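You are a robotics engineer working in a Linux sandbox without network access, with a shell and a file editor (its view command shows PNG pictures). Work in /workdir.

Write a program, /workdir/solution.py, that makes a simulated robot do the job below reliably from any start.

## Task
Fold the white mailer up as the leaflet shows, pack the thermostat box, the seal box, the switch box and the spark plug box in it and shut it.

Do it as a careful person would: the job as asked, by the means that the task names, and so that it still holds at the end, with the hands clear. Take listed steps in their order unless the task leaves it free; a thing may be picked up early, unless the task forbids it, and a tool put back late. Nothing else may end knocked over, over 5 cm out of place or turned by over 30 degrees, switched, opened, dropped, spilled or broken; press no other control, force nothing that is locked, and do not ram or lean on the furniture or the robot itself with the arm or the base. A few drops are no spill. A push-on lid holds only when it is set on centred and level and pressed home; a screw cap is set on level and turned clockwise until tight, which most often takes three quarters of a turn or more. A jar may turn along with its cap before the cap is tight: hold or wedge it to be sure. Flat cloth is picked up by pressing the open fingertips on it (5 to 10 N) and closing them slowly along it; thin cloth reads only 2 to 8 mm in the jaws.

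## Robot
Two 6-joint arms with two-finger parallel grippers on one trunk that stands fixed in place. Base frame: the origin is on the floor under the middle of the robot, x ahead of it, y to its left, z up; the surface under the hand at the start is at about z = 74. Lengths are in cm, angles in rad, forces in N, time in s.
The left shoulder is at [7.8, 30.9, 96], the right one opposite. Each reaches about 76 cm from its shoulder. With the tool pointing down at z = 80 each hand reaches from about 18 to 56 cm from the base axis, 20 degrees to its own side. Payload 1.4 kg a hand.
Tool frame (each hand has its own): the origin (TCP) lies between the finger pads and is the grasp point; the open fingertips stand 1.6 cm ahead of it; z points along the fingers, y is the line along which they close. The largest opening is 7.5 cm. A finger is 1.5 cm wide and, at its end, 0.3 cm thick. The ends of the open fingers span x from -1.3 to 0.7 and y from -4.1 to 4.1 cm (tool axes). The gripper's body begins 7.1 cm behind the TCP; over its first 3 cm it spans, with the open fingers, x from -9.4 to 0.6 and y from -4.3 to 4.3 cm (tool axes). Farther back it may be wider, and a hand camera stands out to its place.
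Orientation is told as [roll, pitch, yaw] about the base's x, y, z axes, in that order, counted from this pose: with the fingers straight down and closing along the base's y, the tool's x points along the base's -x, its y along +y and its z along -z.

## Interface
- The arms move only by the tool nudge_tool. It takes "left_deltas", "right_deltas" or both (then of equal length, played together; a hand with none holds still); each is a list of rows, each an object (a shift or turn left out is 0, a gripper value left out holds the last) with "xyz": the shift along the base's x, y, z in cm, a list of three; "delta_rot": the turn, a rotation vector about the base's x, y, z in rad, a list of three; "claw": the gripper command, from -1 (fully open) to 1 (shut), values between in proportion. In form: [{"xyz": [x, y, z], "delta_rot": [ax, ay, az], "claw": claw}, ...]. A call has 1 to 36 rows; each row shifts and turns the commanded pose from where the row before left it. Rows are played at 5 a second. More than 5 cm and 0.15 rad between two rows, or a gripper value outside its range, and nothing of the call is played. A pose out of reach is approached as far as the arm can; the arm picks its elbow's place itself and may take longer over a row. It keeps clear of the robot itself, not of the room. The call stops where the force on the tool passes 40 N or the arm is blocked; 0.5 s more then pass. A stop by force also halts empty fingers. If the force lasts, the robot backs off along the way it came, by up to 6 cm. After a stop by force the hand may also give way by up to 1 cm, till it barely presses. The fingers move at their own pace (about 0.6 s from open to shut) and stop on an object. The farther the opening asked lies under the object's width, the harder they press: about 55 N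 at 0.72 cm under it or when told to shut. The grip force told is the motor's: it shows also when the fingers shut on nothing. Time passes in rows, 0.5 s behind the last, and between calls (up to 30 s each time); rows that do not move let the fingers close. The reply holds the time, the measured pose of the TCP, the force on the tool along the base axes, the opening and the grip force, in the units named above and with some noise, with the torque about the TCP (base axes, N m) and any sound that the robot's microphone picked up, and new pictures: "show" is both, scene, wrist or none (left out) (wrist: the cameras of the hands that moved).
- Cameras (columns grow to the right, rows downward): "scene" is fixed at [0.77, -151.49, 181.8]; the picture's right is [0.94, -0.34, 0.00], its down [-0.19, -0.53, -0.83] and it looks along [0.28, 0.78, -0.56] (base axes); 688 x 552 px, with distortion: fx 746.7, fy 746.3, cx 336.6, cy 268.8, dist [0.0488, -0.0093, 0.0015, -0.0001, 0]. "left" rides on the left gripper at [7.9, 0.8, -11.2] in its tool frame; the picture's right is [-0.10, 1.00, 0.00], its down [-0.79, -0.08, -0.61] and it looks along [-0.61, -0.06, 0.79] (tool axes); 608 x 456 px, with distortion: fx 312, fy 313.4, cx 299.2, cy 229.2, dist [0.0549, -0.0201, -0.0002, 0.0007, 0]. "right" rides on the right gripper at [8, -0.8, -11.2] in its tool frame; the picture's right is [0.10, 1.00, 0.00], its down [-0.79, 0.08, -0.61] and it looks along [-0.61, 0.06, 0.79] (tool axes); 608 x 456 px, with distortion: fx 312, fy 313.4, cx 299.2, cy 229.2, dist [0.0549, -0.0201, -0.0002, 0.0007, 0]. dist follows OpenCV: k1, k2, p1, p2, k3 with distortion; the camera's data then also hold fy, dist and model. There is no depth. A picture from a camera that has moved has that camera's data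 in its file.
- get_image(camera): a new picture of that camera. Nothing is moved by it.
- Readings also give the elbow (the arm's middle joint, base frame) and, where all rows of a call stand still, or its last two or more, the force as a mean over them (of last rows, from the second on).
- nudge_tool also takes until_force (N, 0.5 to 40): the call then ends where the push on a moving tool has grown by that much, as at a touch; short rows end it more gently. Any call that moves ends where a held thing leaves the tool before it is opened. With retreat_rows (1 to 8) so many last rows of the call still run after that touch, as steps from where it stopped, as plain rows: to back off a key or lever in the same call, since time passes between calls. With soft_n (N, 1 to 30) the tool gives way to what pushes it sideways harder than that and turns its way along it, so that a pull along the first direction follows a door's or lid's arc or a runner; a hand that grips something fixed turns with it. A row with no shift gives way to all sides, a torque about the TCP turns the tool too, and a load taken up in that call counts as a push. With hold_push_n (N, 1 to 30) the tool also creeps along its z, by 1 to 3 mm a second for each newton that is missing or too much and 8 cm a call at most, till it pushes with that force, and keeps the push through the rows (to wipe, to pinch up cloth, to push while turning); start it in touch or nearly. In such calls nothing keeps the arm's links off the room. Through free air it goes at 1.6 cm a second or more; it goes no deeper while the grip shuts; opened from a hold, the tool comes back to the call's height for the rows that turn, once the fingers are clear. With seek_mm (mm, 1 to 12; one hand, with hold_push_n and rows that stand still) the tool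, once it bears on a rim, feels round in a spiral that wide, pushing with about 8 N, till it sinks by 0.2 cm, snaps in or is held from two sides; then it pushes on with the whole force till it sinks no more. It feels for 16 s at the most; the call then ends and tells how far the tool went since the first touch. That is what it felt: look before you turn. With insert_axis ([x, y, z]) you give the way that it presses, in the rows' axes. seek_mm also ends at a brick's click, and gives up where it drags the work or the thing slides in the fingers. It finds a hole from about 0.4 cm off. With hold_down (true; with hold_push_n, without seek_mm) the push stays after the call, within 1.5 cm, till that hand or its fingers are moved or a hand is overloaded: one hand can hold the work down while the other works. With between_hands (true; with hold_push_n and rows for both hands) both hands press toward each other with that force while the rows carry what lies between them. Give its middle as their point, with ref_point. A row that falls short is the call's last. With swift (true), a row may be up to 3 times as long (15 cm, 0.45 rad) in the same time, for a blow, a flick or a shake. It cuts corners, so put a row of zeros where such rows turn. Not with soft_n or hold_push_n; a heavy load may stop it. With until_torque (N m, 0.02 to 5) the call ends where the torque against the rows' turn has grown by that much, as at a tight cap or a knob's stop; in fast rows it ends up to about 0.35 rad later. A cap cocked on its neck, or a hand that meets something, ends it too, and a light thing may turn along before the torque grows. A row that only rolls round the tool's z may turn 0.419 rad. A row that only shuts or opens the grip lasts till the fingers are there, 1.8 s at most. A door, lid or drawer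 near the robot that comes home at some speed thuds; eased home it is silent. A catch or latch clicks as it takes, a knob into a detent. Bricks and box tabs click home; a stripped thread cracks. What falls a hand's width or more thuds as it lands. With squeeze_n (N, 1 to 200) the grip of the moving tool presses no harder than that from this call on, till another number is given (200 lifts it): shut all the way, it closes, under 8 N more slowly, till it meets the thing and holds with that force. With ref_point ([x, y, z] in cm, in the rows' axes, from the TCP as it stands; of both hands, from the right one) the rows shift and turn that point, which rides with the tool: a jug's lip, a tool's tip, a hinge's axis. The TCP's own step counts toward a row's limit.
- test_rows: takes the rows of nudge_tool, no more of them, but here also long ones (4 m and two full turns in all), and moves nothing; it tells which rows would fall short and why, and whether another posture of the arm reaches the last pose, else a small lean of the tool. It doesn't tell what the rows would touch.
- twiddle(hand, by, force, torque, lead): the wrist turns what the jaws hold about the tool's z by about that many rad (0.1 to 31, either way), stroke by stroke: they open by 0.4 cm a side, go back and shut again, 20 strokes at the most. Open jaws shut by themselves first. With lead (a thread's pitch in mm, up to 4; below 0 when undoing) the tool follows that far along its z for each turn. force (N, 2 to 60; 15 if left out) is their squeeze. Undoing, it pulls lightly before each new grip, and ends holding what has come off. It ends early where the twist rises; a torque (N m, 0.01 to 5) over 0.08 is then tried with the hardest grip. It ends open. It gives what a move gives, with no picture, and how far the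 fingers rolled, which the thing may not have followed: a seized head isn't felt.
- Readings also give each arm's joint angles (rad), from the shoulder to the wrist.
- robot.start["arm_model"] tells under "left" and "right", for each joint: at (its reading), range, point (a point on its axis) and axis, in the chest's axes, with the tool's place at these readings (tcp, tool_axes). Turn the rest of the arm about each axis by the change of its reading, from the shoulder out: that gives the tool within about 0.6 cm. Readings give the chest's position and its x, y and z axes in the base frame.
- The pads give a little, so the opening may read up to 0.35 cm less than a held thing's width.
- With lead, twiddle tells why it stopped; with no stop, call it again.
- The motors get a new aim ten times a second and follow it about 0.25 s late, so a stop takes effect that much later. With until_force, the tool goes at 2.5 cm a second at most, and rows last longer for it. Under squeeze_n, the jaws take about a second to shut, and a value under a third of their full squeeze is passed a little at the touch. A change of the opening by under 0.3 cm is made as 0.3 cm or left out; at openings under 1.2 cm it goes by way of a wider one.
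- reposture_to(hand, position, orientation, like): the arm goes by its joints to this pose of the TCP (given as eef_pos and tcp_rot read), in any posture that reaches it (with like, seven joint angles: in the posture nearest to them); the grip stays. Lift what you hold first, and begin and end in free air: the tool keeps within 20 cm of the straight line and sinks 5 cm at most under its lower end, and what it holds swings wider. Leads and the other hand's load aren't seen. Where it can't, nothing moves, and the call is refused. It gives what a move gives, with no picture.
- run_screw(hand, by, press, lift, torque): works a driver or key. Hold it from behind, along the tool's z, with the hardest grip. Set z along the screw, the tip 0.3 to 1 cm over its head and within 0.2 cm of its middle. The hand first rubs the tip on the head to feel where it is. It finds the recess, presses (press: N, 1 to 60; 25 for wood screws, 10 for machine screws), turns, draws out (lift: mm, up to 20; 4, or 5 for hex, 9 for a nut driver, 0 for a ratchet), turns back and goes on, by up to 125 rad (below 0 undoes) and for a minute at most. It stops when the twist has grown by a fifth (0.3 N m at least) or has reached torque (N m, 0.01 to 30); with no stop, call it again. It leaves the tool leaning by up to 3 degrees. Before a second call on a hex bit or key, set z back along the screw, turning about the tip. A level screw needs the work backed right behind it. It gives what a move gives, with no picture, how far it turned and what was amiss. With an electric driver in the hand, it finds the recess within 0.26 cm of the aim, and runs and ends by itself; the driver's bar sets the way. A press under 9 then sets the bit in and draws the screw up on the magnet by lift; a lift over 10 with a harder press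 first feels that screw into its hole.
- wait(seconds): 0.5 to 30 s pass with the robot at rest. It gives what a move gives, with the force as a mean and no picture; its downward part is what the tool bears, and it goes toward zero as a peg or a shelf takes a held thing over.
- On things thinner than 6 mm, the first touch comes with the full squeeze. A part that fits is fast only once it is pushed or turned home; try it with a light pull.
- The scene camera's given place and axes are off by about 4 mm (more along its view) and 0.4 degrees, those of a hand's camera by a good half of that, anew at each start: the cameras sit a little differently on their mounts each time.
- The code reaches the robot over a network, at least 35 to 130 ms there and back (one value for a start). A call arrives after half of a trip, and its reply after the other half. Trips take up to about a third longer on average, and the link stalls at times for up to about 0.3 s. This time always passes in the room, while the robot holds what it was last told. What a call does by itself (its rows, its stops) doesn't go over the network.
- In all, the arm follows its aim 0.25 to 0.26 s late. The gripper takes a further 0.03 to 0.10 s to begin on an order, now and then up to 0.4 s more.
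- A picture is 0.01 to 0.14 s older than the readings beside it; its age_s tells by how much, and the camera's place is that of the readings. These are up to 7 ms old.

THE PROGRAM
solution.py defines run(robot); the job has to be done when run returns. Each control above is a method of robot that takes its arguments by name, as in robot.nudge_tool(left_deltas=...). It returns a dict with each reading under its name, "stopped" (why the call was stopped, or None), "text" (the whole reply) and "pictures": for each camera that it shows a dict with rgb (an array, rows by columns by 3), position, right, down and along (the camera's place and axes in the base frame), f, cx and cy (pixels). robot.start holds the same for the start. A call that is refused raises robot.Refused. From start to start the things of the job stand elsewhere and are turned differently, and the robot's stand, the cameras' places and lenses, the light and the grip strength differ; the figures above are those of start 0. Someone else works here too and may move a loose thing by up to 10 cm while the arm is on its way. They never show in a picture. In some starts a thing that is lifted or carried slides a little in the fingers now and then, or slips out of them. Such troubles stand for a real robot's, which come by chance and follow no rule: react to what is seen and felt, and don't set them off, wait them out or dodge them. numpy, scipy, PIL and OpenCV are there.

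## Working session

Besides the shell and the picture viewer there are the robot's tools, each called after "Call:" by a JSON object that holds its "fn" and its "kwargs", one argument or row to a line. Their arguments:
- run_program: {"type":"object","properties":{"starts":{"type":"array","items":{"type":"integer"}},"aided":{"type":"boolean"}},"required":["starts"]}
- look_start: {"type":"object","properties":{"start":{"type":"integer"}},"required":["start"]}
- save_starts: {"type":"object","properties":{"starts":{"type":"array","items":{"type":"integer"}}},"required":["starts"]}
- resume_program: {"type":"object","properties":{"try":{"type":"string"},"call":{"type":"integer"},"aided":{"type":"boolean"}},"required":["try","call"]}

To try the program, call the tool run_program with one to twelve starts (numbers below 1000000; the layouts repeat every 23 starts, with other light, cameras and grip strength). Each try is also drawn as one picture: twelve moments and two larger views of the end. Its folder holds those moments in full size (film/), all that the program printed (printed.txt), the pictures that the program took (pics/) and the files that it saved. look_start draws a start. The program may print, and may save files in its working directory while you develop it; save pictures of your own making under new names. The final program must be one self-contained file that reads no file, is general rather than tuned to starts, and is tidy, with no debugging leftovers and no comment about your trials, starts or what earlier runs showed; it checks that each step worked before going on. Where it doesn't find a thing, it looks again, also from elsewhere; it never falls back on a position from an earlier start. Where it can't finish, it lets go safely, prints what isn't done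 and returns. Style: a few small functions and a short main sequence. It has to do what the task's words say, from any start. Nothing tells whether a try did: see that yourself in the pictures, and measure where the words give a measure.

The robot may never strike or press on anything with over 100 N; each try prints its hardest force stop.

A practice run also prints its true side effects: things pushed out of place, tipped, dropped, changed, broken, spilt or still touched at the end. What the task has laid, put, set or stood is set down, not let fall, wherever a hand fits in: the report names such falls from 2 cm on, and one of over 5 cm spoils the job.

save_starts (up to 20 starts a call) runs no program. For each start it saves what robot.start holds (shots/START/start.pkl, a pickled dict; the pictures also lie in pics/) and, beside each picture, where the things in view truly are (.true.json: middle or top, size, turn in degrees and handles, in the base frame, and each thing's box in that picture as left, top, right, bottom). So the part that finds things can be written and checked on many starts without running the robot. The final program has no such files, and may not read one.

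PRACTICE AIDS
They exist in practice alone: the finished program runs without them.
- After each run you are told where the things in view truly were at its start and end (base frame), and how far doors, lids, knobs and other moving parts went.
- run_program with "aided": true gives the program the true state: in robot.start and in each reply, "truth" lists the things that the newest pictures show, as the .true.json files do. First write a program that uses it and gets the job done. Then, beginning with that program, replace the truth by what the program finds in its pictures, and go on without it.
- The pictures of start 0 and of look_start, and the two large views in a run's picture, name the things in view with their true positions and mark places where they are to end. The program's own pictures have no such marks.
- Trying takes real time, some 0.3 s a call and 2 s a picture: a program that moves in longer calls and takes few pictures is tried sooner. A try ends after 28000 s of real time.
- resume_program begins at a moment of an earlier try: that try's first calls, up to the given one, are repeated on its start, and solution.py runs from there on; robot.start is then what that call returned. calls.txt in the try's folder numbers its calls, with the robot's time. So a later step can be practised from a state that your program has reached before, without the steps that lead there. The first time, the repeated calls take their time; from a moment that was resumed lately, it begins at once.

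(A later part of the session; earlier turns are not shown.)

```bash
cd /workdir && cat e14.py e15.py e16.py r.py && grep -n "def upright" -A22 runs/035_start9/solution.py 2>/dev/null || ls runs/035*
```

```text
def polar(t,r): return V(r*np.cos(t*D),0,r*np.sin(t*D))
def sweep(bot,a,C,r,start,end,tool,load,most,dwell=3):
    """Push a flap round its crease; the push grows while the fingertip lags."""
    goal=start;a.load=load
    for _ in range(16):
        p=tf(inv(C),a.tip()[:3,3]);at=start if goal==start else (np.arctan2(p[2],p[0])/D+90)%360-90+np.arctan2(.45,r)/D
        if goal>start:
            n=C[:3,:3]@polar(at+90,1);a.load=float(np.clip(a.load+.7*(goal-at)*D*r*r/a.give(n),0,most))
            state(bot,'  %s goal %.0f at %.0f r %.1f y %.1f load %.0f'%(a.name[0],goal,at,np.hypot(p[0],p[2]),p[1],a.load))
        if at>end-2.5: break
        last,goal=goal,min(end,max(goal,at+28))
        bot.move(a,*[Step(C,polar(t,r)-polar(t+90,.45),tool(t),along=polar(t+90-.5*(last-at),1/r)) for t in np.linspace(last,goal,4)[1:]],speed=8,rest=0)
    else: log('short sweep')
    bot.wait(dwell);state(bot,'held')
def place(bot,L,R,S):
    B=planar(39.4,-4.5,-91)
    bot.look('scene')
    move_box(bot,L,(35.1,28.5),165,5.2,(33,45))
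    move_box(bot,R,(40.7,-30.8),60,3.2,(33,-44))
    for i in range(3):
        y=np.arctan2(B[1,0],B[0,0])/D
        if abs(y)<8: break
        M=planar(38,0,min(10,y+55))
        drag(bot,B,M);B=now(bot,planar(38,0,min(0,y+45)))
    bot.travel({a:rest_step(a) for a in (L,R)})
    S['B']=now(bot,B);S['A']={}
def peels(bot,L,R,S):
    B=S['B']
    peel(bot,L,B,(-2.5,-5.15),90,5.7,-90)
    peel(bot,L,B,(-2.5,20.91),-90,5.19,90)
    S['A']['F']=20;S['B']=now(bot,B)
def back(bot,L,R,S):
    B=S['B'];expect(bot,B,S['A'],('T','Lid','B','Lw','Rw','Lbe','Rbe'))
    hold(bot,R,B,V(0,-1.5,.3),aim(80,40,-90),V(0,4,-21),via=7)
    B=pose(bot) if 'truth' in bot.last else B
    C=B@frame([0,5.15,.15],Rz(90))
    tool=lambda t:aim(193,np.interp(t,(90,150),(58,42)),90)
    bot.travel({L:Step(C,V(24,0,7),tool(0),w=0)})
    bot.move(L,Step(C,V(22.5,0,1),tool(0)),Step(C,V(22,0,.35),tool(0)),speed=8,free=True)
    bot.move(L,Step(C,V(19.8,0,.35),tool(0)));state(bot,'under '+err(bot,L,C))
    bot.move(L,*[Step(C,polar(t,r),tool(0)) for t,r in zip(np.linspace(5,92,12),np.linspace(19.8,18.4,12))],speed=12);state(bot,'raised')
    bot.move(L,*[Step(C,polar(t,r),tool(0)) for t,r in ((75,19),(55,19.5),(35,18),(12,12))],Step(C,V(4.7,0,.8),tool(0)),speed=12);state(bot,'under '+err(bot,L,C))
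    sweep(bot,L,C,4.6,30,150,tool,14,80)
    bot.move(L,*[Step(C,polar(t,5),tool(t)) for t in (130,110,90,65)],Step(C,V(14,0,3),tool(0)),Step(C,V(24,0,8),tool(0)),speed=8,rest=0);state(bot,'back')
    let_go(bot,R,10);let_go(bot,L,14);S['A']['B']=88;expect(bot,B,S['A'],('F',))
    bot.travel({a:rest_step(a) for a in (L,R)})
    S['B']=now(bot,B);angles_true(bot,S['A'])
def front(bot,L,R,S):
    B=S['B'];expect(bot,B,S['A'],('F',))
    p=V(-1,1.3,.3);bot.travel({L:Step(B,V(-4,-2,26),aim(-5,25,5),w=0)})
    bot.move(L,Step(B,V(-2.5,0,7),aim(-5,25,5)),Step(B,p+V(0,0,1),aim(-5,25,5)),speed=12,free=True)
    bot.move(L,Step(B,p,aim(-5,25,5)),Step(B,p,aim(-5,25,5),V(0,-3,-16),rows=3))
    B=pose(bot) if 'truth' in bot.last else B
    C=B@frame([1.5,-5.15,.15],Rz(-90));expect(bot,B,S['A'],('F','Lfe','Rfe'))
    tool=lambda t:aim(168,np.interp(t,(60,150),(60,55)),-90)
    bot.travel({R:Step(C,V(9,0,7),tool(0),w=0)})
    bot.move(R,Step(C,V(7.5,0,1),tool(0)),Step(C,V(7,0,.35),tool(0)),speed=8,free=True)
    bot.move(R,Step(C,V(4.6,0,.35),tool(0)));state(bot,'under '+err(bot,R,C))
    sweep(bot,R,C,4.6,15,148,tool,12,80)
    bot.move(R,*[Step(C,polar(t,5),tool(t)) for t in (130,110,90,65)],Step(C,V(9,0,9),tool(0)),speed=8,rest=0);state(bot,'back')
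    S['A']['F']=88;expect(bot,B,S['A'])
    bot.move(L,Step(B,p,aim(-5,25,5)),Step(B,V(-2.5,0,7),aim(-5,25,5)),Step(B,V(-4,-2,26),aim(-5,25,5)),speed=12,rest=0)
    bot.travel({a:rest_step(a) for a in (L,R)})
    S['B']=now(bot,B);angles_true(bot,S['A'])
LEAN=[42]
def front_grip(B,z=0,**k): return Step(B,V(-4,-5.15,3.1+z),aim(0,LEAN[0]),**k)
def take_front(bot,a,B,A):
    shift=B@frame([0,-4.5*np.cos(A['F']*D),0])
    bot.travel({a:front_grip(shift,20,w=4)})
    bot.move(a,front_grip(shift,5),speed=12,free=True)
    bot.move(a,front_grip(shift,0),speed=6)
    bot.grip(a,0,squeeze_n=40);log('grip',a.opening)
def drop_front(bot,a,B):
    bot.move(a,front_grip(B),rest=0);bot.grip(a,3,squeeze_n=200)
    bot.move(a,front_grip(B,6),front_grip(B@frame([-10,-2,0]),12),speed=12,rest=0)
def press_front(bot,a,B,P=16): bot.move(a,front_grip(B),front_grip(B,F=V(0,0,-P),rows=3),speed=5)
def turn(bot,L,R,S):
    B=S['B'];A=S['A'];expect(bot,B,A,('F',))
    LEAN[0]=28;take_front(bot,L,B,A);expect(bot,None,A)
    N=planar(40,0,-90)
    bot.move(L,*[front_grip(between(B,N,u),.3) for u in np.linspace(0,1,7)],speed=12,free=True)
    press_front(bot,L,N);A['F']=90
    S['B']=now(bot,N);angles_true(bot,A)
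def ear(bot,a,B,A,name):
    """fold an ear of the +x side"""
    sg=1 if name=='Rbe' else -1
    C=B@crease(name,A)@frame([0,sg*8.2,0])
    def tool(t): return inv(C)[:3,:3]@B[:3,:3]@(aim(np.interp(t,(0,90),(168,138)),55,np.interp(t,(0,90),(14,4))) if sg>0 else aim(180,55))
    t0=min(A.get(name,0),-5)-22
    start=polar(t0,4.1)
    bot.travel({a:Step(C,start+V(7,0,0),tool(0),w=0)})
    bot.move(a,Step(C,start,tool(0)),speed=8,free=True)
    sweep(bot,a,C,3.7,t0,152,tool,3,25)
    bot.move(a,*[Step(C,V(3.8*np.cos(t*D),0,3.8*np.sin(t*D)),tool(t)) for t in (125,100,70)],Step(C,V(9,0,4.5),tool(70)),speed=9,rest=0);state(bot,'back')
def ears(bot,a,B,A):
    expect(bot,B,A,('F','Rfe'));ear(bot,a,B,A,'Rfe');A['Rfe']=90
    expect(bot,B,A,('F','Rbe'));ear(bot,a,B,A,'Rbe');A['Rbe']=90
def flip(A): return {({'L':'R','R':'L'}[k[0]]+k[1:] if k[0] in 'LR' and k!='Lid' else k):v for k,v in A.items()}
def ears_right(bot,L,R,S):
    ears(bot,R,S['B'],S['A']);S['B']=now(bot,S['B']);angles_true(bot,S['A'])
def ears_left(bot,L,R,S):
    B=S['B'];A=S['A'];expect(bot,B,A,('F',))
    LEAN[0]=28;drop_front(bot,L,B);LEAN[0]=42
    take_front(bot,R,B@MIRROR,A);press_front(bot,R,B@MIRROR)
    B=now(bot,B);A=flip(angles_true(bot,A));ears(bot,L,B@MIRROR,A)
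    S['B']=now(bot,B);S['A']=angles_true(bot,flip(A))
def about(p,R): return frame(p,R)@frame(-V(*p))
def ear_grip(B,y=1.3,z=.45,**k): return Step(B,V(8.49,y,z),Rx(42)@aim(180,0,-90),**k)
def wall_grip(B,y=-1,z=1.2,**k): return Step(B,V(8.49,y,z),Rx(30)@aim(180,0,-90),**k)
def pin_ears(bot,a,B,A):
    expect(bot,B,A,('F','Rbe','Rfe'))
    bot.travel({a:ear_grip(B,-3,9,w=4)})
    for y,z,z1 in ((2.3,3,1),(1.3,1.6,.45)):
        bot.move(a,ear_grip(B,y,z,w=3),speed=6,free=True)
        bot.grip(a,0,squeeze_n=6);state(bot,'light %.2f %s'%(a.opening,err(bot,a,B)))
        bot.move(a,ear_grip(B,y-.2,z1),speed=3,rest=0);state(bot,'drag %.2f %s'%(a.opening,err(bot,a,B)))
        if z1>.5: bot.grip(a,3)
    bot.move(a,ear_grip(B,F=V(0,0,-16),rows=3));bot.grip(a,0,squeeze_n=40);state(bot,'pinned %.2f %s'%(a.opening,err(bot,a,B)))
def side(bot,a,h,B,A,grip):
    """roll the +x side wall; h holds the other side"""
    C=B@crease('Ro',A)@frame([0,-1,0]);expect(bot,B,A,('F','Ro','Rt','Ri','Lo','Lt','Li','Lfe','Lbe'))
    def tool(lean,tilt): return Rx(tilt)@aim(180,lean,-90)
    bot.travel({a:Step(C,V(17,0,7),tool(56,12),w=0)})
    bot.move(h,grip(B@MIRROR),grip(B@about((-8.8,0,0),Ry(-7.5))@frame([0,0,.3])@MIRROR),speed=6);state(bot,'lifted '+err(bot,h,B))
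    bot.move(a,Step(C,V(15,0,1.3),tool(56,12)),Step(C,V(10.6,0,1.2),tool(56,12)),speed=7,free=True);state(bot,'under')
    bot.both({h:[grip(B@MIRROR),grip(B@MIRROR,F=V(0,0,-16),rows=3)],a:[Step(C,V(10.6,0,3),tool(56,12))]},speed=5);state(bot,'down '+err(bot,h,B))
    if 'truth' in bot.last: B=pose(bot)@np.diag([np.sign(np.linalg.det(B)),1,1,1]);C=B@crease('Ro',A)@frame([0,-1,0])
    def at(p,lean,w,F=(0,0,0),tilt=30): return Step(C,p,tool(lean,tilt),F,w=w,finger=1)
    def go(tag,*steps,**kw): bot.move(a,*steps,rest=0,**kw);state(bot,'%s %.2f %s'%(tag,a.opening,err(bot,a,C)))
    go('up',*[at(polar(t,10.4-u*2.5)-polar(t+90,.4),58-28*u,3.4*u*u,polar(t+90,1),12+18*u) for u,t in zip(np.linspace(0,1,6),np.linspace(25,92,6))],speed=10)
    top=V(0,0,5.81)
    for ts in ((110,130,150),(170,185,195)):
        go('top',*[at(top+polar(t,2.1)-polar(t+90,np.interp(t,(90,180),(.4,.3))),np.interp(t,(90,195),(30,15)),3.3,polar(t+90,3.5)) for t in ts],speed=4)
    go('down',at(V(-2.15,0,4.2),10,3,V(1,0,-4)),speed=4)
    go('down',at(V(-2,0,3),5,2.5,V(0,0,-2)),speed=4)
    go('down',at(V(-1.5,0,2.4),2,1.75,V(0,0,-2)),speed=3,squeeze_n=15)
    go('down',at(V(-1.1,0,2),0,1.3,V(0,0,-4)),speed=3)
    go('down',at(V(-.8,0,1.5),0,.7,V(0,0,-8)),speed=3)
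    bot.grip(a,0,squeeze_n=15);state(bot,'pinch %.2f %s'%(a.opening,err(bot,a,C)))
    for x,P in ((-.34,20),(-.34,0)):
        bot.move(a,Step(C,V(x,0,1.5),tool(0,30),V(0,0,-P),rows=3));state(bot,'wiggle %.2f %s'%(a.opening,err(bot,a,C)))
def unpinch(bot,a,B,grip):
    bot.move(a,grip(B),rest=0);bot.grip(a,3,squeeze_n=200);state(bot,'open')
    bot.move(a,grip(B,-3,8),grip(B@frame([10,0,0]),-4,12),speed=10);state(bot,'away')
def pin(bot,L,R,S):
    B=S['B'];A=S['A'];LEAN[0]=28;bot.move(L,front_grip(B,F=V(0,0,-3)));pin_ears(bot,R,B,A);A['B']=90;expect(bot,B,A,('F','Rbe','Rfe'))
    LEAN[0]=28;drop_front(bot,L,B);S['B']=now(bot,B);angles_true(bot,A)
def ears_left(bot,L,R,S):
    B=S['B'];A=flip(S['A']);ears(bot,L,B@MIRROR,A)
    S['B']=now(bot,B);S['A']=angles_true(bot,flip(A))
def side_left(bot,L,R,S):
    side(bot,L,R,S['B']@MIRROR,flip(S['A']),ear_grip);S['A'].update(Lo=90,Lt=90,Li=90)
    S['B']=now(bot,S['B']);angles_true(bot,S['A'])
def side_right(bot,L,R,S):
    B=S['B'];A=S['A'];bot.grip(L,0,squeeze_n=40)
    unpinch(bot,R,B,ear_grip)
    B=now(bot,B)
    side(bot,R,L,B,A,wall_grip);A.update(Ro=90,Rt=90,Ri=90)
    B=now(bot,B)
    unpinch(bot,R,B,wall_grip);unpinch(bot,L,B@MIRROR,wall_grip)
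    S['B']=now(bot,B);angles_true(bot,A)
def run(robot): stages(robot,place,peels,back,front,turn,ears_right,pin,ears_left,side_left,side_right)
517:def upright(bot,L,R,S):
518-    B=S['B']@MIRROR;R_=aim(168,55);expect(bot,None,{})
519-    bot.travel({L:Step(B,V(18,8,10),R_)})
520-    bot.move(L,*[Step(B,V(x,y,11),R_) for x,y in ((17,14),(11.3,14),(11.3,3.5))],speed=10);state(bot,'pushed')
521-    bot.move(L,*[Step(B,V(x,y,11),R_) for x,y in ((11.3,8),(18,8))],speed=10)
522-    S['B']=now(bot,S['B']);angles_true(bot,S['A'])
523-def side_left(bot,L,R,S):
524-    side(bot,L,R,S['B']@MIRROR,flip(S['A']));S['A'].update(Lo=90,Lt=90,Li=90)
525-    S['B']=now(bot,S['B']);angles_true(bot,S['A'])
526-def side_right(bot,L,R,S):
527-    B=S['B'];A=S['A'];expect(bot,B,A,('F',))
528-    drop_front(bot,R,B@MIRROR)
529-    take_front(bot,L,B,A)
530-    B=now(bot,B)
531-    side(bot,R,L,B,A);A.update(Ro=90,Rt=90,Ri=90)
532-    S['B']=now(bot,B);angles_true(bot,A)
533-def run(robot): stages(robot,place,peels,back,front,turn,ears_right,ears_left,upright,side_left,side_right)
534-RESUME='gASVzhwAAAAAAAB9lCiMAUyUfZQojARuYW1llIwEbGVmdJSMAmF0lIwWbnVtcHkuX2NvcmUubXVsdGlhcnJheZSMDF9yZWNvbnN0cnVjdJSTlIwFbnVtcHmUjAduZGFycmF5lJOUSwCFlEMBYpSHlFKUKEsBSwaFlGgJjAVkdHlwZZSTlIwCZjiUiYiHlFKUKEsDjAE8lE5OTkr/////Sv////9LAHSUYolDML37471qZeY/7KNTVz7Lwz/RV5BmLBr4P7NBJhk5i/c/Qj7o2az6+D+uga0SLA7mP5R0lGKMA3JuZ5RoCGgLSwCFlGgNh5RSlChLAUsGSwKGlGgViUNgQ/8EFyuqBMBIG0esxScIQBcOhGQBk/i/J4Oj5NV5AEAAUps4ud+hP5CIKZFEbwhAFw6EZAGT+L8XDoRkAZP4PwBSmzi536E/X3tmSYDaCEAng6Pk1XkAwCeDo+TVeQBAlHSUYowCcHSUaAhoC0sAhZRoDYeUUpQoSwFLBksDhpRoFYlDkFPjpZvEIBhAGXPXEvIBPkCZmZmZmflWQLjoZKn1Ph5A3Z+Lhoy3PECPwvUoXP9XQEMfLGNDVyVAycnErYIYOkCF61G4HoVeQODUB5J3vj1AE0AxsmQOJED2KFyPwnVfQGk3+pgPaEBAKZXwhF6/HUAehetRuJ5dQBTP2QJCyz1ASUc5mE3gI0B6FK5H4bpcQJR0lGKMAmF4lGgIaAtLAIWUaA2HlFKUKEsBSwZLA4aUaBWJQ5AAAAAAAAAAAAAAAAAAAAAAAAAAAAAA8L+/rz/VI5/kP3KSFckleOg/AAAAAAAAAAC/rz/VI5/kP3KSFckleOg/AAAAAAAAAAC/rz/VI5/kP3KSFckleOg/AAAAAAAAAACFBZXr4XfoP47VpaPqnuS/It3lv2XXgj96atChrQpKv8tkHTTbCIs/57rEnEj/7z+UdJRijARob21llGgIaAtLAIWUaA2HlFKUKEsBSwRLBIaUaBWJQ4CPMp3yff/vv5zrWHTGvoY/oklll6UASz/LETKQZ2c5QDgoCJGQuIY/2ypQEsj+7z8dOiImRQuLv0d2pWWkniNAbjzB69zNT78v2SUxDAaLv1eAY29I/++/pHA9CtdzWUAAAAAAAAAAAAAAAAAAAAAAAAAAAAAAAAAAAAAAAADwP5R0lGKMAXiUaAhoC0sAhZRoDYeUUpQoSwFLBUsGhpRoFYlD8AAAAAAAAPy/UrgehetR8D/hehSuR+EIQDMzMzMzczDASOF6FK5HH8DhehSuR6FMwGZmZmZmZgLA7FG4HoXr0b9mZm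ZmZmb6P3sUrkfheuw/cT0K16NwC0ApXI/C9agjQAAAAAAAAAAA9ihcj8L14D/NzMzMzMzsP+F6FK5H4RJAUrgehetR9D+amZmZmZmpP4XrUbgehQ3AXI/C9Shc+7+PwvUoXI/ivxSuR+F6FO6/MzMzMzMzAcCamZmZmZmpvwAAAAAAAAAAAAAAAAAAAAAAAAAAAAAAAAAAAAAAAAAAAAAAAAAAAAAAAAAAAAAAAJR0lGKMAXGUaAhoC0sAhZRoDYeUUpQoSwFLBoWUaBKMAmY4lImIh5RSlChLA2gWTk5OSv////9K/////0sAdJRiiUMweekmMQisjD/0/dR46SbhPycxCKwcWvw/c2iR7Xw/4T8fhetRuB7lPycxCKwcWvK/lHSUYowCcWSUaAhoC0sAhZRoDYeUUpQoSwFLBoWUaESJQzASMRBollSHP5dxNat2IuE/aFqMGUZW/D9HACenMSfhPwP7i3em4uQ/Sfd5eHhf8r+UdJRijARzaWRllGgIaAtLAIWUaA2HlFKUKEsBSwaFlGgSjAJmOJSJiIeUUpQoSwNoFk5OTkr/////Sv////9LAHSUYolDMAAAAAAAAPC/AAAAAAAA8D8AAAAAAADwvwAAAAAAAPA/AAAAAAAA8L8AAAAAAADwv5R0lGKMBHBsYXmUaAhoC0sAhZRoDYeUUpQoSwFLBoWUaBWJQzAAAAAAAADwvwAAAAAAAPA/AAAAAAAA8L8AAAAAAADwPwAAAAAAAPC/AAAAAAAA8L+UdJRijANjbWSUaAhoC0sAhZRoDYeUUpQoSwFLBEsEhpRoRIlDgCFZ2USlmca/fZL/0bkc7z+09CNTw6PDP9dJ2i5w7EdAksQPsOSM4T+KW/N+8QHNP2wkiaqmwem/bLeGH4qYMkArYScdkifqv0FP2qlTra2/S5mFjghY4r/iHxU1NIJVQAAAAAAAAAAAAAAAAAAAAAAAAAAAAAAAAAAAAAAAAPA/lHSUYowEY2xhd5RoBowGc2NhbGFylJOUaERDCAAAAAAAAPA/lIaUUpSMBndyZW5jaJRoCGgLSwCFlGgNh5RSlChLAUsGhZRoRIlDMAAAAAAAAAAAAAAAAAAAAAAAAAAAAAAAAAAAAAAAAAAAAAAAAAAAAAAAAAAAAAAAAJR0lGKMBGxvYWSURz9YhqhvXuAAjARkZWFklGgIaAtLAIWUaA2HlFKUKEsBSwJLBoaUaBWJQ2B46g65hWJLv/wO/O6gMZu/pqN9lHpCjL/q7nkrsvecvzzrHCAJko2/iclJ/bkrir/cYswUCHR8PzvqQKCHnpQ/BSSROFc1jT9bU6Id00yRP2qzHhxUro4/qf5QeKKvlT+UdJRijAdvcGVuaW5nlEcAAAAAAAAAAIwFZm9yY2WUaAhoC0sAhZRoDYeUUpQoSwFLA4WUaESJQxgzMzMzMzMRwAAAAAAAAAAAmpmZmZmZuT+UdJRijAVtb3ZlZJRoCGgLSwCFlGgNh5RSlChLAUsGhZRoRIlDMFPcBSiZUcW/gLhkFtqaij/gczlHMXWnv3zi4S7xCs0/uM7WmZF2sL+oLHb7AYnPv5R0lGKMAnFjlGgIaAtLAIWUaA2HlFKUKEsBSwaFlGhEiUMwakJ/DG6ehT/peDfoasfhPyFfYyTBHfw/4hIUQJix4T9WhwtTXmzkP9yKdOzPk/K/lHSUYnWMAVKUfZQoaAOMBXJpZ2h0lGgFaAhoC0sAhZRoDYeUUpQoSwFLBoWUaBWJQzApyxDHurjgP/D5YYTwaM8/e2tgqwSL+j9hGoaPiKnzP3LcKR2s//g/Vft0PGag4D+UdJRiaBpoCGgLSwCFlGgNh5RSlChLAUsGSwKGlGgViUNgQ/8EFyuqBMBIG0esxScIQBcOhGQBk/i/J4Oj5NV5AEAAUps4ud+hP5CIKZFEbwhAFw6EZAGT+L8XDoRkAZP4PwBSmzi536E/X3tmSYDaCEAng6Pk1XkAwCeDo+TVeQBAlHSUYmghaAhoC0sAhZRoDYeUUpQoSwFLBksDhpRoFYlDkNV46SYxCBhA54wo7Q3+PcCZmZmZmflWQDJ3LSEf9B5AUuv9Rjv+PMCPwvUoXP9XQNKHLqhvmSpATPxR1JnLOcBmZmZmZmZeQEwXYvVHiEFA1/oioS2HKsAAAAAAANBdQGUdjq7SRUNAFto5zQKNJsC4HoXrUfhbQP4ORYE+kUFA4KC9+nhoKsAUrkfhehRbQJR0lGJoKGgIaAtLAIWUaA2HlFKUKEsBSwZLA4aUaBWJQ5AAAAAAAAAAAAAAAAAAAAAAAAAAAAAA8D+mGuRALuvfvzMlS956vOs/AAAAAAAAAACmGuRALuvfvzMlS956vOs/AAAAAAAAAACmGuRALuvfvzMlS956vOs/AAAAAA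AAAACEc9YqYbzrvy3zFNde6t+/bgrMsEA0gb9bNHK4SZ1oP2vjAyTcjIc/21Pr32v/77+UdJRiaC9oCGgLSwCFlGgNh5RSlChLAUsESwSGlGgViUOAgtLKaO//779b5fYiBwllv2QXaP/T4mg/yLlNuFfGPkCxA/l2aL9kvxYERoFu/+8/QbvdVkOPhz/q0VRP5h8qwL7O/X9VIGm/JTYBeC6Lhz92SdONa//vvz0K16NwzVdAAAAAAAAAAAAAAAAAAAAAAAAAAAAAAAAAAAAAAAAA8D+UdJRiaDZoCGgLSwCFlGgNh5RSlChLAUsFSwaGlGgViUPwpHA9CtejG8AUrkfhehQywB+F61G4HhNArkfhehSuG8BSuB6F6xEywI/C9ShcjzLACtejcD0K179xPQrXo3Dtv1K4HoXrUdg/cT0K16NwEUAzMzMzMzMHwArXo3A9ChDAAAAAAAAAAAD2KFyPwvXoP4XrUbgehes/w/UoXI/CHEDhehSuR+H2PwAAAAAAAAAA4XoUrkfhAsApXI/C9Sjkv7gehetRuN6/MzMzMzMz8789CtejcD3yvwrXo3A9Cve/AAAAAAAAAAAAAAAAAAAAAAAAAAAAAAAAAAAAAAAAAAAAAAAAAAAAAAAAAAAAAAAAlHSUYmg9aAhoC0sAhZRoDYeUUpQoSwFLBoWUaESJQzD0/dR46SbhP1g5tMh2vt8/5dAi2/l+AUBKDAIrhxapPzEIrBxaZO8/TmIQWDm07L+UdJRiaEhoCGgLSwCFlGgNh5RSlChLAUsGhZRoEowCZjiUiYiHlFKUKEsDaBZOTk5K/////0r/////SwB0lGKJQzBzhb9MCSnhP1FP8CiXCt8/9LmzsgJ/AUDvtVimgjmpP117flmRIe8/3gxE8tBz7L+UdJRiaE9oCGgLSwCFlGgNh5RSlChLAUsGhZRoFYlDMGD8yZcgctc/AAAAAAAA8D8AAAAAAAAAAAAAAAAAAAAASlrgK4y95z9bpSbpdPbpv5R0lGJoWmgIaAtLAIWUaA2HlFKUKEsBSwaFlGgViUMwAAAAAAAA8D8AAAAAAADwPwAAAAAAAPA/EwAAAAAA0D/4///////fP/j//////9+/lHSUYmhhaAhoC0sAhZRoDYeUUpQoSwFLBEsEhpRoxolDgJaiSdAvPr6/hmLoLMyV779xbXkUQdC7v83D1o7ipD5AZPz3n0YZ7L9u+73CngGrPzvMpcsHcN4/rK9ql6vQI8BeUNroHq3dv/hg2fkjZ8M/acwKZRHv6789JK6NWUhSQAAAAAAAAAAAAAAAAAAAAAAAAAAAAAAAAAAAAAAAAPA/lHSUYmhoaGpoREMIAAAAAAAA8D+UhpRSlGhuaAhoC0sAhZRoDYeUUpQoSwFLBoWUaMaJQzAAAAAAAAAAAAAAAAAAAAAAAAAAAAAAMMAAAAAAAAAAAAAAAAAAAAAAAAAAAAAAAACUdJRiaHVHP+zYa7PFlShodmgIaAtLAIWUaA2HlFKUKEsBSwJLBoaUaBWJQ2B56SYxCKx8v3sUrkfhepS/pVqogBtqkL/r3OCsI6CIvzm0yHa+n4q/ObTIdr6fir/S2ahRqjtzP1ptOH22NZM/qsct3M6ceD97FK5H4XqEP9IbgDPU0oY/GkScTg3+gD+UdJRiaH1HP8wo9cKPXClofmgIaAtLAIWUaA2HlFKUKEsBSwOFlGhEiUMYMzMzMzMz879mZmZmZmb2v83MzMzMTDNAlHSUYmiFaAhoC0sAhZRoDYeUUpQoSwFLBoWUaMaJQzAAjIE5RyVPvwBej9wcQlg/APB6pLUMZr+gvCuH53hdPwDQzxKZXzm/AMybSb4tUb+UdJRiaIxoCGgLSwCFlGgNh5RSlChLAUsGhZRoxolDMCt6IqAlMeE/T+JeyYlu4j+OScW+N9YBQEf5MinkPsU/izazUfho8T/XFFg8QtLsv5R0lGJ1jAFulEu5jAVzdGFydJR9lCiMB3N0b3BwZWSUTowFY2xvY2uURwAAAAAAAAAAjAxsZWZ0X2VlZl9wb3OUXZQoR0A5Y9cKPXCkR0AjlHrhR64UR0BZdHrhR64UZYwMbGVmdF90Y3Bfcm90lF2UKEe/jKwIMSbpeUe/YGJN0vGp/Ee/hocrAgxJumWMDWxlZnRfZnRfZm9yY2WUXZQoR7/mZmZmZmZmRz/JmZmZmZmaRwAAAAAAAAAAZYwObGVmdF9mdF90b3JxdWWUXZQoRz+pmZmZmZmaRwAAAAAAAAAARz+EeuFHrhR7ZYwMbGVmdF9vcGVuaW5nlEdAHgo9cKPXCowPbGVmdF9ncmlwX2ZvcmNllEc/uZmZmZmZmowRbGVmdF9qb2ludCBhbmdsZXOUXZQoRz/mZmZmZmZmRz/D1wo9cK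PXRwAAAAAAAAAARz/4GJN0vGp/Rz/3iTdLxqfwRz/4/fO2RaHLRz/mDEm6XjU/ZYwKbGVmdF9lbGJvd5RdlChHQCUo9cKPXClHQDoXCj1wo9dHQF6Fwo9cKPZljA1yaWdodF9lZWZfcG9zlF2UKEdAPsAAAAAAAEfAKh64UeuFH0dAV864UeuFH2WMDXJpZ2h0X3RjcF9yb3SUXZQoRz+Ik3S8an76R79wYk3S8an8Rz9gYk3S8an8ZYwOcmlnaHRfZnRfZm9yY2WUXZQoRwAAAAAAAAAAR7/wAAAAAAAAR7+5mZmZmZmaZYwPcmlnaHRfZnRfdG9ycXVllF2UKEc/hHrhR64Ue0cAAAAAAAAAAEe/lHrhR64Ue2WMDXJpZ2h0X29wZW5pbmeUR0AeCj1wo9cKjBByaWdodF9ncmlwX2ZvcmNllEc/uZmZmZmZmowScmlnaHRfam9pbnQgYW5nbGVzlF2UKEc/4LQ5WBBiTkc/z3ztkWhysEcAAAAAAAAAAEc/+ocrAgxJukc/86n752yLREc/+P3ztkWhy0c/4KPXCj1wpGWMC3JpZ2h0X2VsYm93lF2UKEdAKpR64UeuFEfAOco9cKPXCkdAXmcKPXCj12WMDmNoZXN0IHBvc2l0aW9ulF2UKEc/lHrhR64Ue0c/hHrhR64Ue0dAV/9cKPXCj2WMCmNoZXN0IGF4ZXOUXZQoXZQoRz/wAAAAAAAAR786NuLrHEMtRwAAAAAAAAAAZV2UKEc/Ojbi6xxDLUc/8AAAAAAAAEcAAAAAAAAAAGVdlChHAAAAAAAAAABHAAAAAAAAAABHP/AAAAAAAABlZYwJYXJtX21vZGVslH2UKIwEbGVmdJR9lCiMAmF0lF2UKEc/5mVqveP7vUc/w8s+V1Oj7EcAAAAAAAAAAEc/+BosZpBX0Uc/94s5GSZBs0c/+Pqs2eg+Qkc/5g4sEq2BrmWMBXJhbmdllF2UKF2UKEfABKorFwT/Q0dACCfFrEcbSGVdlChHv/iTAWSEDhdHQAB51eSjgydlXZQoRwAAAAAAAAAARwAAAAAAAAAAZV2UKEc/od+5OJtSAEdACG9EkSmIkGVdlChHv/iTAWSEDhdHP/iTAWSEDhdlXZQoRz+h37k4m1IAR0AI2oBJZntfZV2UKEfAAHnV5KODJ0dAAHnV5KODJ2VljAVwb2ludJRdlChdlChHQBgAAAAAAABHQD4AAAAAAABHwBBcKPXCj1xlXZQoR0AeHrhR64UfR0A8tcKPXCj2RwAAAAAAAAAAZV2UKEdAHh64UeuFH0dAPLXCj1wo9kcAAAAAAAAAAGVdlChHQCVHrhR64UhHQDoXCj1wo9dHQDoXCj1wo9dlXZQoR0A9uFHrhR64R0AkD1wo9cKPR0A92ZmZmZmaZV2UKEdAQGUeuFHrhUdAHcKPXCj1w0dANn1wo9cKPWVdlChHQD3FHrhR64VHQCPhR64UeuFHQDLuFHrhR65lZYwEYXhpc5RdlChdlChHAAAAAAAAAABHAAAAAAAAAABHv/AAAAAAAABlXZQoRz/knHeaa1CxRz/oeg+QlruZRwAAAAAAAAAAZV2UKEcAAAAAAAAAAEcAAAAAAAAAAEcAAAAAAAAAAGVdlChHP+Scd5prULFHP+h6D5CWu5lHAAAAAAAAAABlXZQoRz/knHeaa1CxRz/oeg+QlruZRwAAAAAAAAAAZV2UKEc/6HoPkJa7mUe/5Jx3mmtQsUc/gtdzGPxQSGVdlChHv0o24uscQy1HP4sImgJ1JUZHP+//Lkjopx5lZYwGc2xpZGVzlF2UKImJiYmJiYlljAN0Y3CUXZQoR0A5YUeuFHrhR0AjnrhR64UfR0AXR64UeuFIZYwJdG9vbF9heGVzlF2UKF2UKEe/7/8uSOinHkc/henhsImgJ0e/UGJN0vGp/GVdlChHP4Xp4bCJoCdHP+//Lkjopx5Hv4sImgJ1JUZlXZQoRz9KNuLrHEMtR7+LCJoCdSVGR7/v/y5I6KceZWV1jAVyaWdodJR9lChqKQEAAF2UKEc/4Li6xxDLKUc/z2jwhGH58EcAAAAAAAAAAEc/+osEq2Bre0c/86mIj4YaYUc/+P+sHSncckc/4KBmPHT7VWVqKwEAAF2UKF2UKEfABKorFwT/Q0dACCfFrEcbSGVdlChHv/iTAWSEDhdHQAB51eSjgydlXZQoRwAAAAAAAAAARwAAAAAAAAAAZV2UKEc/od+5OJtSAEdACG9EkSmIkGVdlChHv/iTAWSEDhdHP/iTAWSEDhdlXZQoRz+h37k4m1IAR0AI2oBJZntfZV2UKEfAAHnV5KODJ0dAAHnV5KODJ2VlajQBAABdlChdlChHQBgAAAAAAABHwD4AAAAAAABHwBBcKPXCj1xlXZ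QoR0Ae64UeuFHsR8A9AAAAAAAARwAAAAAAAAAAZV2UKEdAHuuFHrhR7EfAPQAAAAAAAEcAAAAAAAAAAGVdlChHQCqUeuFHrhRHwDnMzMzMzM1HQDmcKPXCj1xlXZQoR0BBhmZmZmZmR8AqhR64UeuFR0A3Qo9cKPXDZV2UKEdAQ0PXCj1wpEfAJoo9cKPXCkdAL8euFHrhSGVdlChHQEGPXCj1wo9HwCpmZmZmZmZHQCio9cKPXCllZWo9AQAAXZQoXZQoRwAAAAAAAAAARwAAAAAAAAAARz/wAAAAAAAAZV2UKEe/3/FBIFvAGkc/67sv7FbV0EcAAAAAAAAAAGVdlChHAAAAAAAAAABHAAAAAAAAAABHAAAAAAAAAABlXZQoR7/f8UEgW8AaRz/ruy/sVtXQRwAAAAAAAAAAZV2UKEe/3/FBIFvAGkc/67sv7FbV0EcAAAAAAAAAAGVdlChHv+u6XjU/fO5Hv9/vnbItDlZHv4E0BOpKjBVlXZQoRz9ok3S8an76Rz+HjU/fO2RaR7/v/y5I6KceZWVqRgEAAF2UKImJiYmJiYllakgBAABdlChHQD7Cj1wo9cNHwCoeuFHrhR9Hv+j1wo9cKPZlakoBAABdlChdlChHv/AAAAAAAABHv2fBvaURnOBHv2llK9PDYRNlXZQoR79ok3S8an76Rz/v/y5I6KceRz+HjU/fO2RaZV2UKEc/aJN0vGp++kc/h41P3ztkWke/7/8uSOinHmVldXV1jAVleHRyYZR9lCiMAXaUSwCMAUKUaAhoC0sAhZRoDYeUUpQoSwFLBEsEhpRoRIlDgAAAAAAAAKA8AAAAAAAA8D8AAAAAAAAAADMzMzMzM0RAAAAAAAAA8L8AAAAAAACgPAAAAAAAAAAAMzMzMzMz078AAAAAAAAAAAAAAAAAAAAAAAAAAAAA8D8AAAAAAIBSQAAAAAAAAAAAAAAAAAAAAAAAAAAAAAAAAAAAAAAAAPA/lHSUYowBQZR9lCiMAUaUR0BWYAAAAAAAanMBAABHQFSTMzMzMzOMAVSUR0AuMzMzMzMzjAJMd5RHP/gAAAAAAACMA0xpZJRHP/ZmZmZmZmaMAlJ3lEc/6ZmZmZmZmowDTGJllEdAVdMzMzMzM4wDUmJllEdAVLMzMzMzM4wDTGZllEdAVXmZmZmZmowCTG+URz/JmZmZmZmajAJMdJRHP7mZmZmZmZqMAkxplEeAAAAAAAAAAIwDUmZllEdAVKZmZmZmZowCUmmUR4AAAAAAAAAAjAJSdJRHP7mZmZmZmZqMAlJvlEc/2ZmZmZmZmnV1aAOMB3VwcmlnaHSUdS4='
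```

```bash
cd /workdir && ./v1 pin | grep -v " goal " | head -90; ls runs/036_start9 runs/036_start9/film; cat cl.py
```

```text
# pin
light 0.29 tip [8.49 2.27 2.82] err [0.13 0.08 -0.21] F [1.4 -3.4 0.7] op 0.29 [40.2, -0.3] yaw -90.0 B=66 F=90 Lfe=-7 Rbe=91 Rfe=83
drag 0.29 tip [8.28 2.7 2.39] err [-0.17 0.58 1.37] F [1.4 -5.6 11.7] op 0.29 [40.8, -0.1] yaw -89.0 B=70 
light 0.29 tip [8.75 1.37 1.53] err [0.13 -0.01 -0.07] F [-1. 1.1 -1.] op 0.29 Rbe=84 
drag 0.29 tip [8.26 1.43 1.49] err [-0.22 0.33 1.04] F [1. -2.6 8.1] op 0.29 Rbe=91 Rfe=91
pinned 0.22 tip [8.46 1.04 0.38] err [0.02 -0.25 -0.08] F [1.3 -5.1 20.4] op 0.22 [40.7, 0.0] yaw -89.0 B=79 
look B=79 F=90 Lfe=-7 Rbe=90 Rfe=90
CHECKPOINT pin 164
# ears_left
held 
back Lfe=87 
held 
back Lbe=86 Lfe=85 
look B=79 F=90 Lbe=86 Rbe=90 Rfe=90
CHECKPOINT ears_left 188
# side_left
lifted tip [-8.65 1.39 0.85] err [-0.04 0.12 0.12] F [2.57 1.95 0.2] op 0.22 [41.4, -0.1, 75.2] yaw -89.0 tilt 7 Ro=7
under [41.4, -0.2, 75.2] yaw -89.0 tilt 7 
down tip [-8.55 1.19 0.39] err [0.06 -0.23 -0.1] F [-1.53 -4.23 21.6] op 0.23 [41.4, 0.1] yaw -87.0 Li=7 Lo=15 
up 3.37 tip [1.24 0.35 7.68] err [-0.31 0. 0.51] F [1.06 2.76 -0.8] op 3.37 Lbe=90 Li=5 Lo=90 
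top 3.37 tip [-0.18 0.35 6.88] err [-0.04 0. 0.13] F [2.26 -2.99 3.6] op 3.37 [41.5, 0.1] yaw -87.0 Li=12 
top 3.38 tip [-0.58 0.29 5.43] err [-0.07 0.08 0.25] F [1.81 -2.01 4.6] op 3.38 Li=45 
down 3.10 tip [-0.62 0.27 3.99] err [0.05 0.14 0.02] F [-0.04 -1.2 4.1] op 3.10 Li=66 Lo=88 
down 2.54 tip [-0.96 0.17 3.17] err [-0.2 0.12 0.27] F [1.68 -3.42 3.6] op 2.54 Li=80 
down 1.78 tip [-0.68 0.28 2.89] err [-0.05 0.27 0.52] F [3.17 -3.14 5.7] op 1.78 Li=95 
down 1.39 tip [-0.48 0.34 2.49] err [-0.03 0.35 0.49] F [3. -3.65 6.9] op 1.39 Li=106 Lo=90 
down 1.03 tip [-0.34 0.33 2.06] err [0.09 0.36 0.57] F [0.25 -0.99 11.9] op 1.03 Li=113 
pinch 0.86 tip [-0.32 0.3 1.93] err [0.1 0.33 0.44] F [1.22 -0.34 12.5] op 0.86 Li=118 
wiggle 0.86 tip [-0.04 -0.02 1.63] err [0.34 0.03 0.21] F [-1.15 0.94 18.1] op 0.86 Li=119 
wiggle 0.86 tip [-0.36 0.41 1.98] err [0.07 0.5 0.5] F [-0.89 -0.25 0.1] op 0.86 Li=120 
look F=90 Lbe=90 Li=120 Lo=90 Lt=60 Rbe=90 Rfe=90
CHECKPOINT side_left 204
# side_right
open [41.8, 0.2] yaw -87.0 Li=120 Lt=59 Rbe=83 Rfe=88
away [41.7, 0.2] yaw -87.0 Li=120 Lt=59 
look B=79 F=90 Lbe=90 Li=120 Lo=90 Rfe=88
lifted tip [-8.57 -0.52 2.2] err [0.11 0.47 0.66] F [0.97 1.25 1.1] op 0.83 [41.8, 0.1, 75.2] yaw -88.0 tilt 7 Li=120 
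under [41.8, 0.0, 75.3] yaw -88.0 tilt 7 Li=120 
down tip [-8.3 -0.43 1.91] err [0.33 0.4 0.6] F [-2.78 -3.46 19.6] op 0.83 [42.2, -0.2] yaw -88.0 tilt 1 Li=120 Ri=6 Ro=12 Rt=7
up 3.35 tip [1.36 0.02 7.34] err [-0.22 -0.34 0.18] F [1.12 3.36 -0.9] op 3.35 [42.2, -0.2] yaw -88.0 Li=120 Rbe=90 Rfe=90 Ri=4 Ro=90 Rt=6
top 3.35 tip [0.04 0.06 6.44] err [0.17 -0.27 -0.23] F [3.99 -3.24 4.1] op 3.35 Li=120 Ri=10 Rt=56
top 3.37 tip [-0.35 0.23 5.59] err [0.16 0.01 0.41] F [2.3 -2.98 7.2] op 3.37 Li=119 Ri=45 Rt=65
down 3.10 tip [-0.64 -0.1 3.48] err [-0. -0.18 -0.47] F [0.64 -1.72 3.8] op 3.10 Li=119 Ri=89 Rt=63
down 2.52 tip [-1.02 -0.09 2.79] err [-0.23 -0.19 -0.14] F [2.41 -2.59 2.1] op 2.52 Li=119 Ri=93 Ro=88 Rt=64
down 1.67 tip [-0.7 0.06 2.29] err [-0.07 0.04 -0.08] F [1.48 -3.35 3.4] op 1.67 [42.2, -0.2] yaw -87.0 Li=119 Ri=104 Rt=65
down 1.13 tip [-0.48 -0.02 1.68] err [-0.03 -0.02 -0.32] F [2.05 -1.47 1.9] op 1.13 Li=119 Ri=113 Ro=90 Rt=65
down 0.90 tip [-0.35 -0.15 1.52] err [0.11 -0.16 0.01] F [1.07 -0.74 9.7] op 0.90 Li=119 Ri=115 Rt=65
pinch 0.90 tip [-0.35 -0.15 1.52] err [0.11 -0.16 0.01] F [1.41 0.25 10.1] op 0.90 Li=119 Ri=115 Rt=65
wiggle 0.92 tip [-0.16 -0.43 1.13] err [0.23 -0.37 -0.38] F [-2.52 2.39 14.3] op 0.92 [42.2, -0.2] yaw -88.0 Li=119 Ri=115 Rt=65
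wiggle 0.88 tip [-0.32 -0. 1.43] err [0.08 0.06 -0.03] F [-0.41 -0.19 -0.6] op 0.88 [42.2, -0.2] yaw -87.0 Li=119 Ri=115 Rt=65
look F=90 Lbe=90 Li=119 Lo=90 Rbe=90 Rfe=90 Ri=115 Ro=90 Rt=65
open [42.3, -0.2] yaw -87.0 Li=119 Ri=109 Rt=58
away Li=119 Ri=67 Rt=36
open [42.2, 0.7] yaw -89.0 F=85 Li=103 Ri=67 Rt=36
away [28.6, 9.3, 79.2] yaw -105.0 tilt 78 F=81 Lbe=84 Li=72 Lo=53 Rfe=88 Ri=66 Rt=36
look B=78 F=81 Lbe=84 Lfe=87 Li=71 Lo=53 Lt=37 Ri=66 Rt=36
CHECKPOINT side_right 232
runs/036_start9:
calls.txt
ck_ears_left.pkl
ck_pin.pkl
ck_side_left.pkl
ck_side_right.pkl
film
film.png
log.txt
pics
printed.txt
solution.py

runs/036_start9/film:
00_187s.png
01_209s.png
02_234s.png
03_247s.png
04_277s.png
05_295s.png
06_319s.png
07_340s.png
08_366s.png
09_373s.png
10_398s.png
11_408s.png
from shape import *
exec(open('model.py').read())
def V(*a): return np.array(a,float)
def polar(t,r): return V(r*np.cos(t*D),0,r*np.sin(t*D))
st=pickle.load(open('shots/9/start.pkl','rb'));L=Arm(st,'left');R=Arm(st,'right')
def place(a,step,w=0):
    q=a.solve(step.T)
    return None if q is None else arm_pieces(a,q,w)
def arms(PL,PR):
    d=dist(PL,PR,6)
    return (round(float(d[0]-(2 if 'm4' in d else 1.2 if 'm5' in d else 0)),1),)+d[1:]
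def card(P,B,A,skip=()):
    M={k:tf(B,solid(k,A)) for k in PANELS if k not in skip and k!='base'};d=dist(P,M,3);return (round(float(d[0]),1),)+d[1:]
def body(P):
    d=dist({k:v for k,v in P.items() if k!='upper'},BODY,5);return round(float(d[0]),1)
def floor(P): return round(float(min(v[:,2].min()-74 for k,v in P.items() if k[:2] not in('f0','f1'))),1)
def ordered(a,step,w=0,load=0):
    q=a.solve(step.T)
    return None if q is None else arm_pieces(a,a.order(q,np.zeros(6),step.wrench+np.r_[load*step.along,0,0,0]),w)
```

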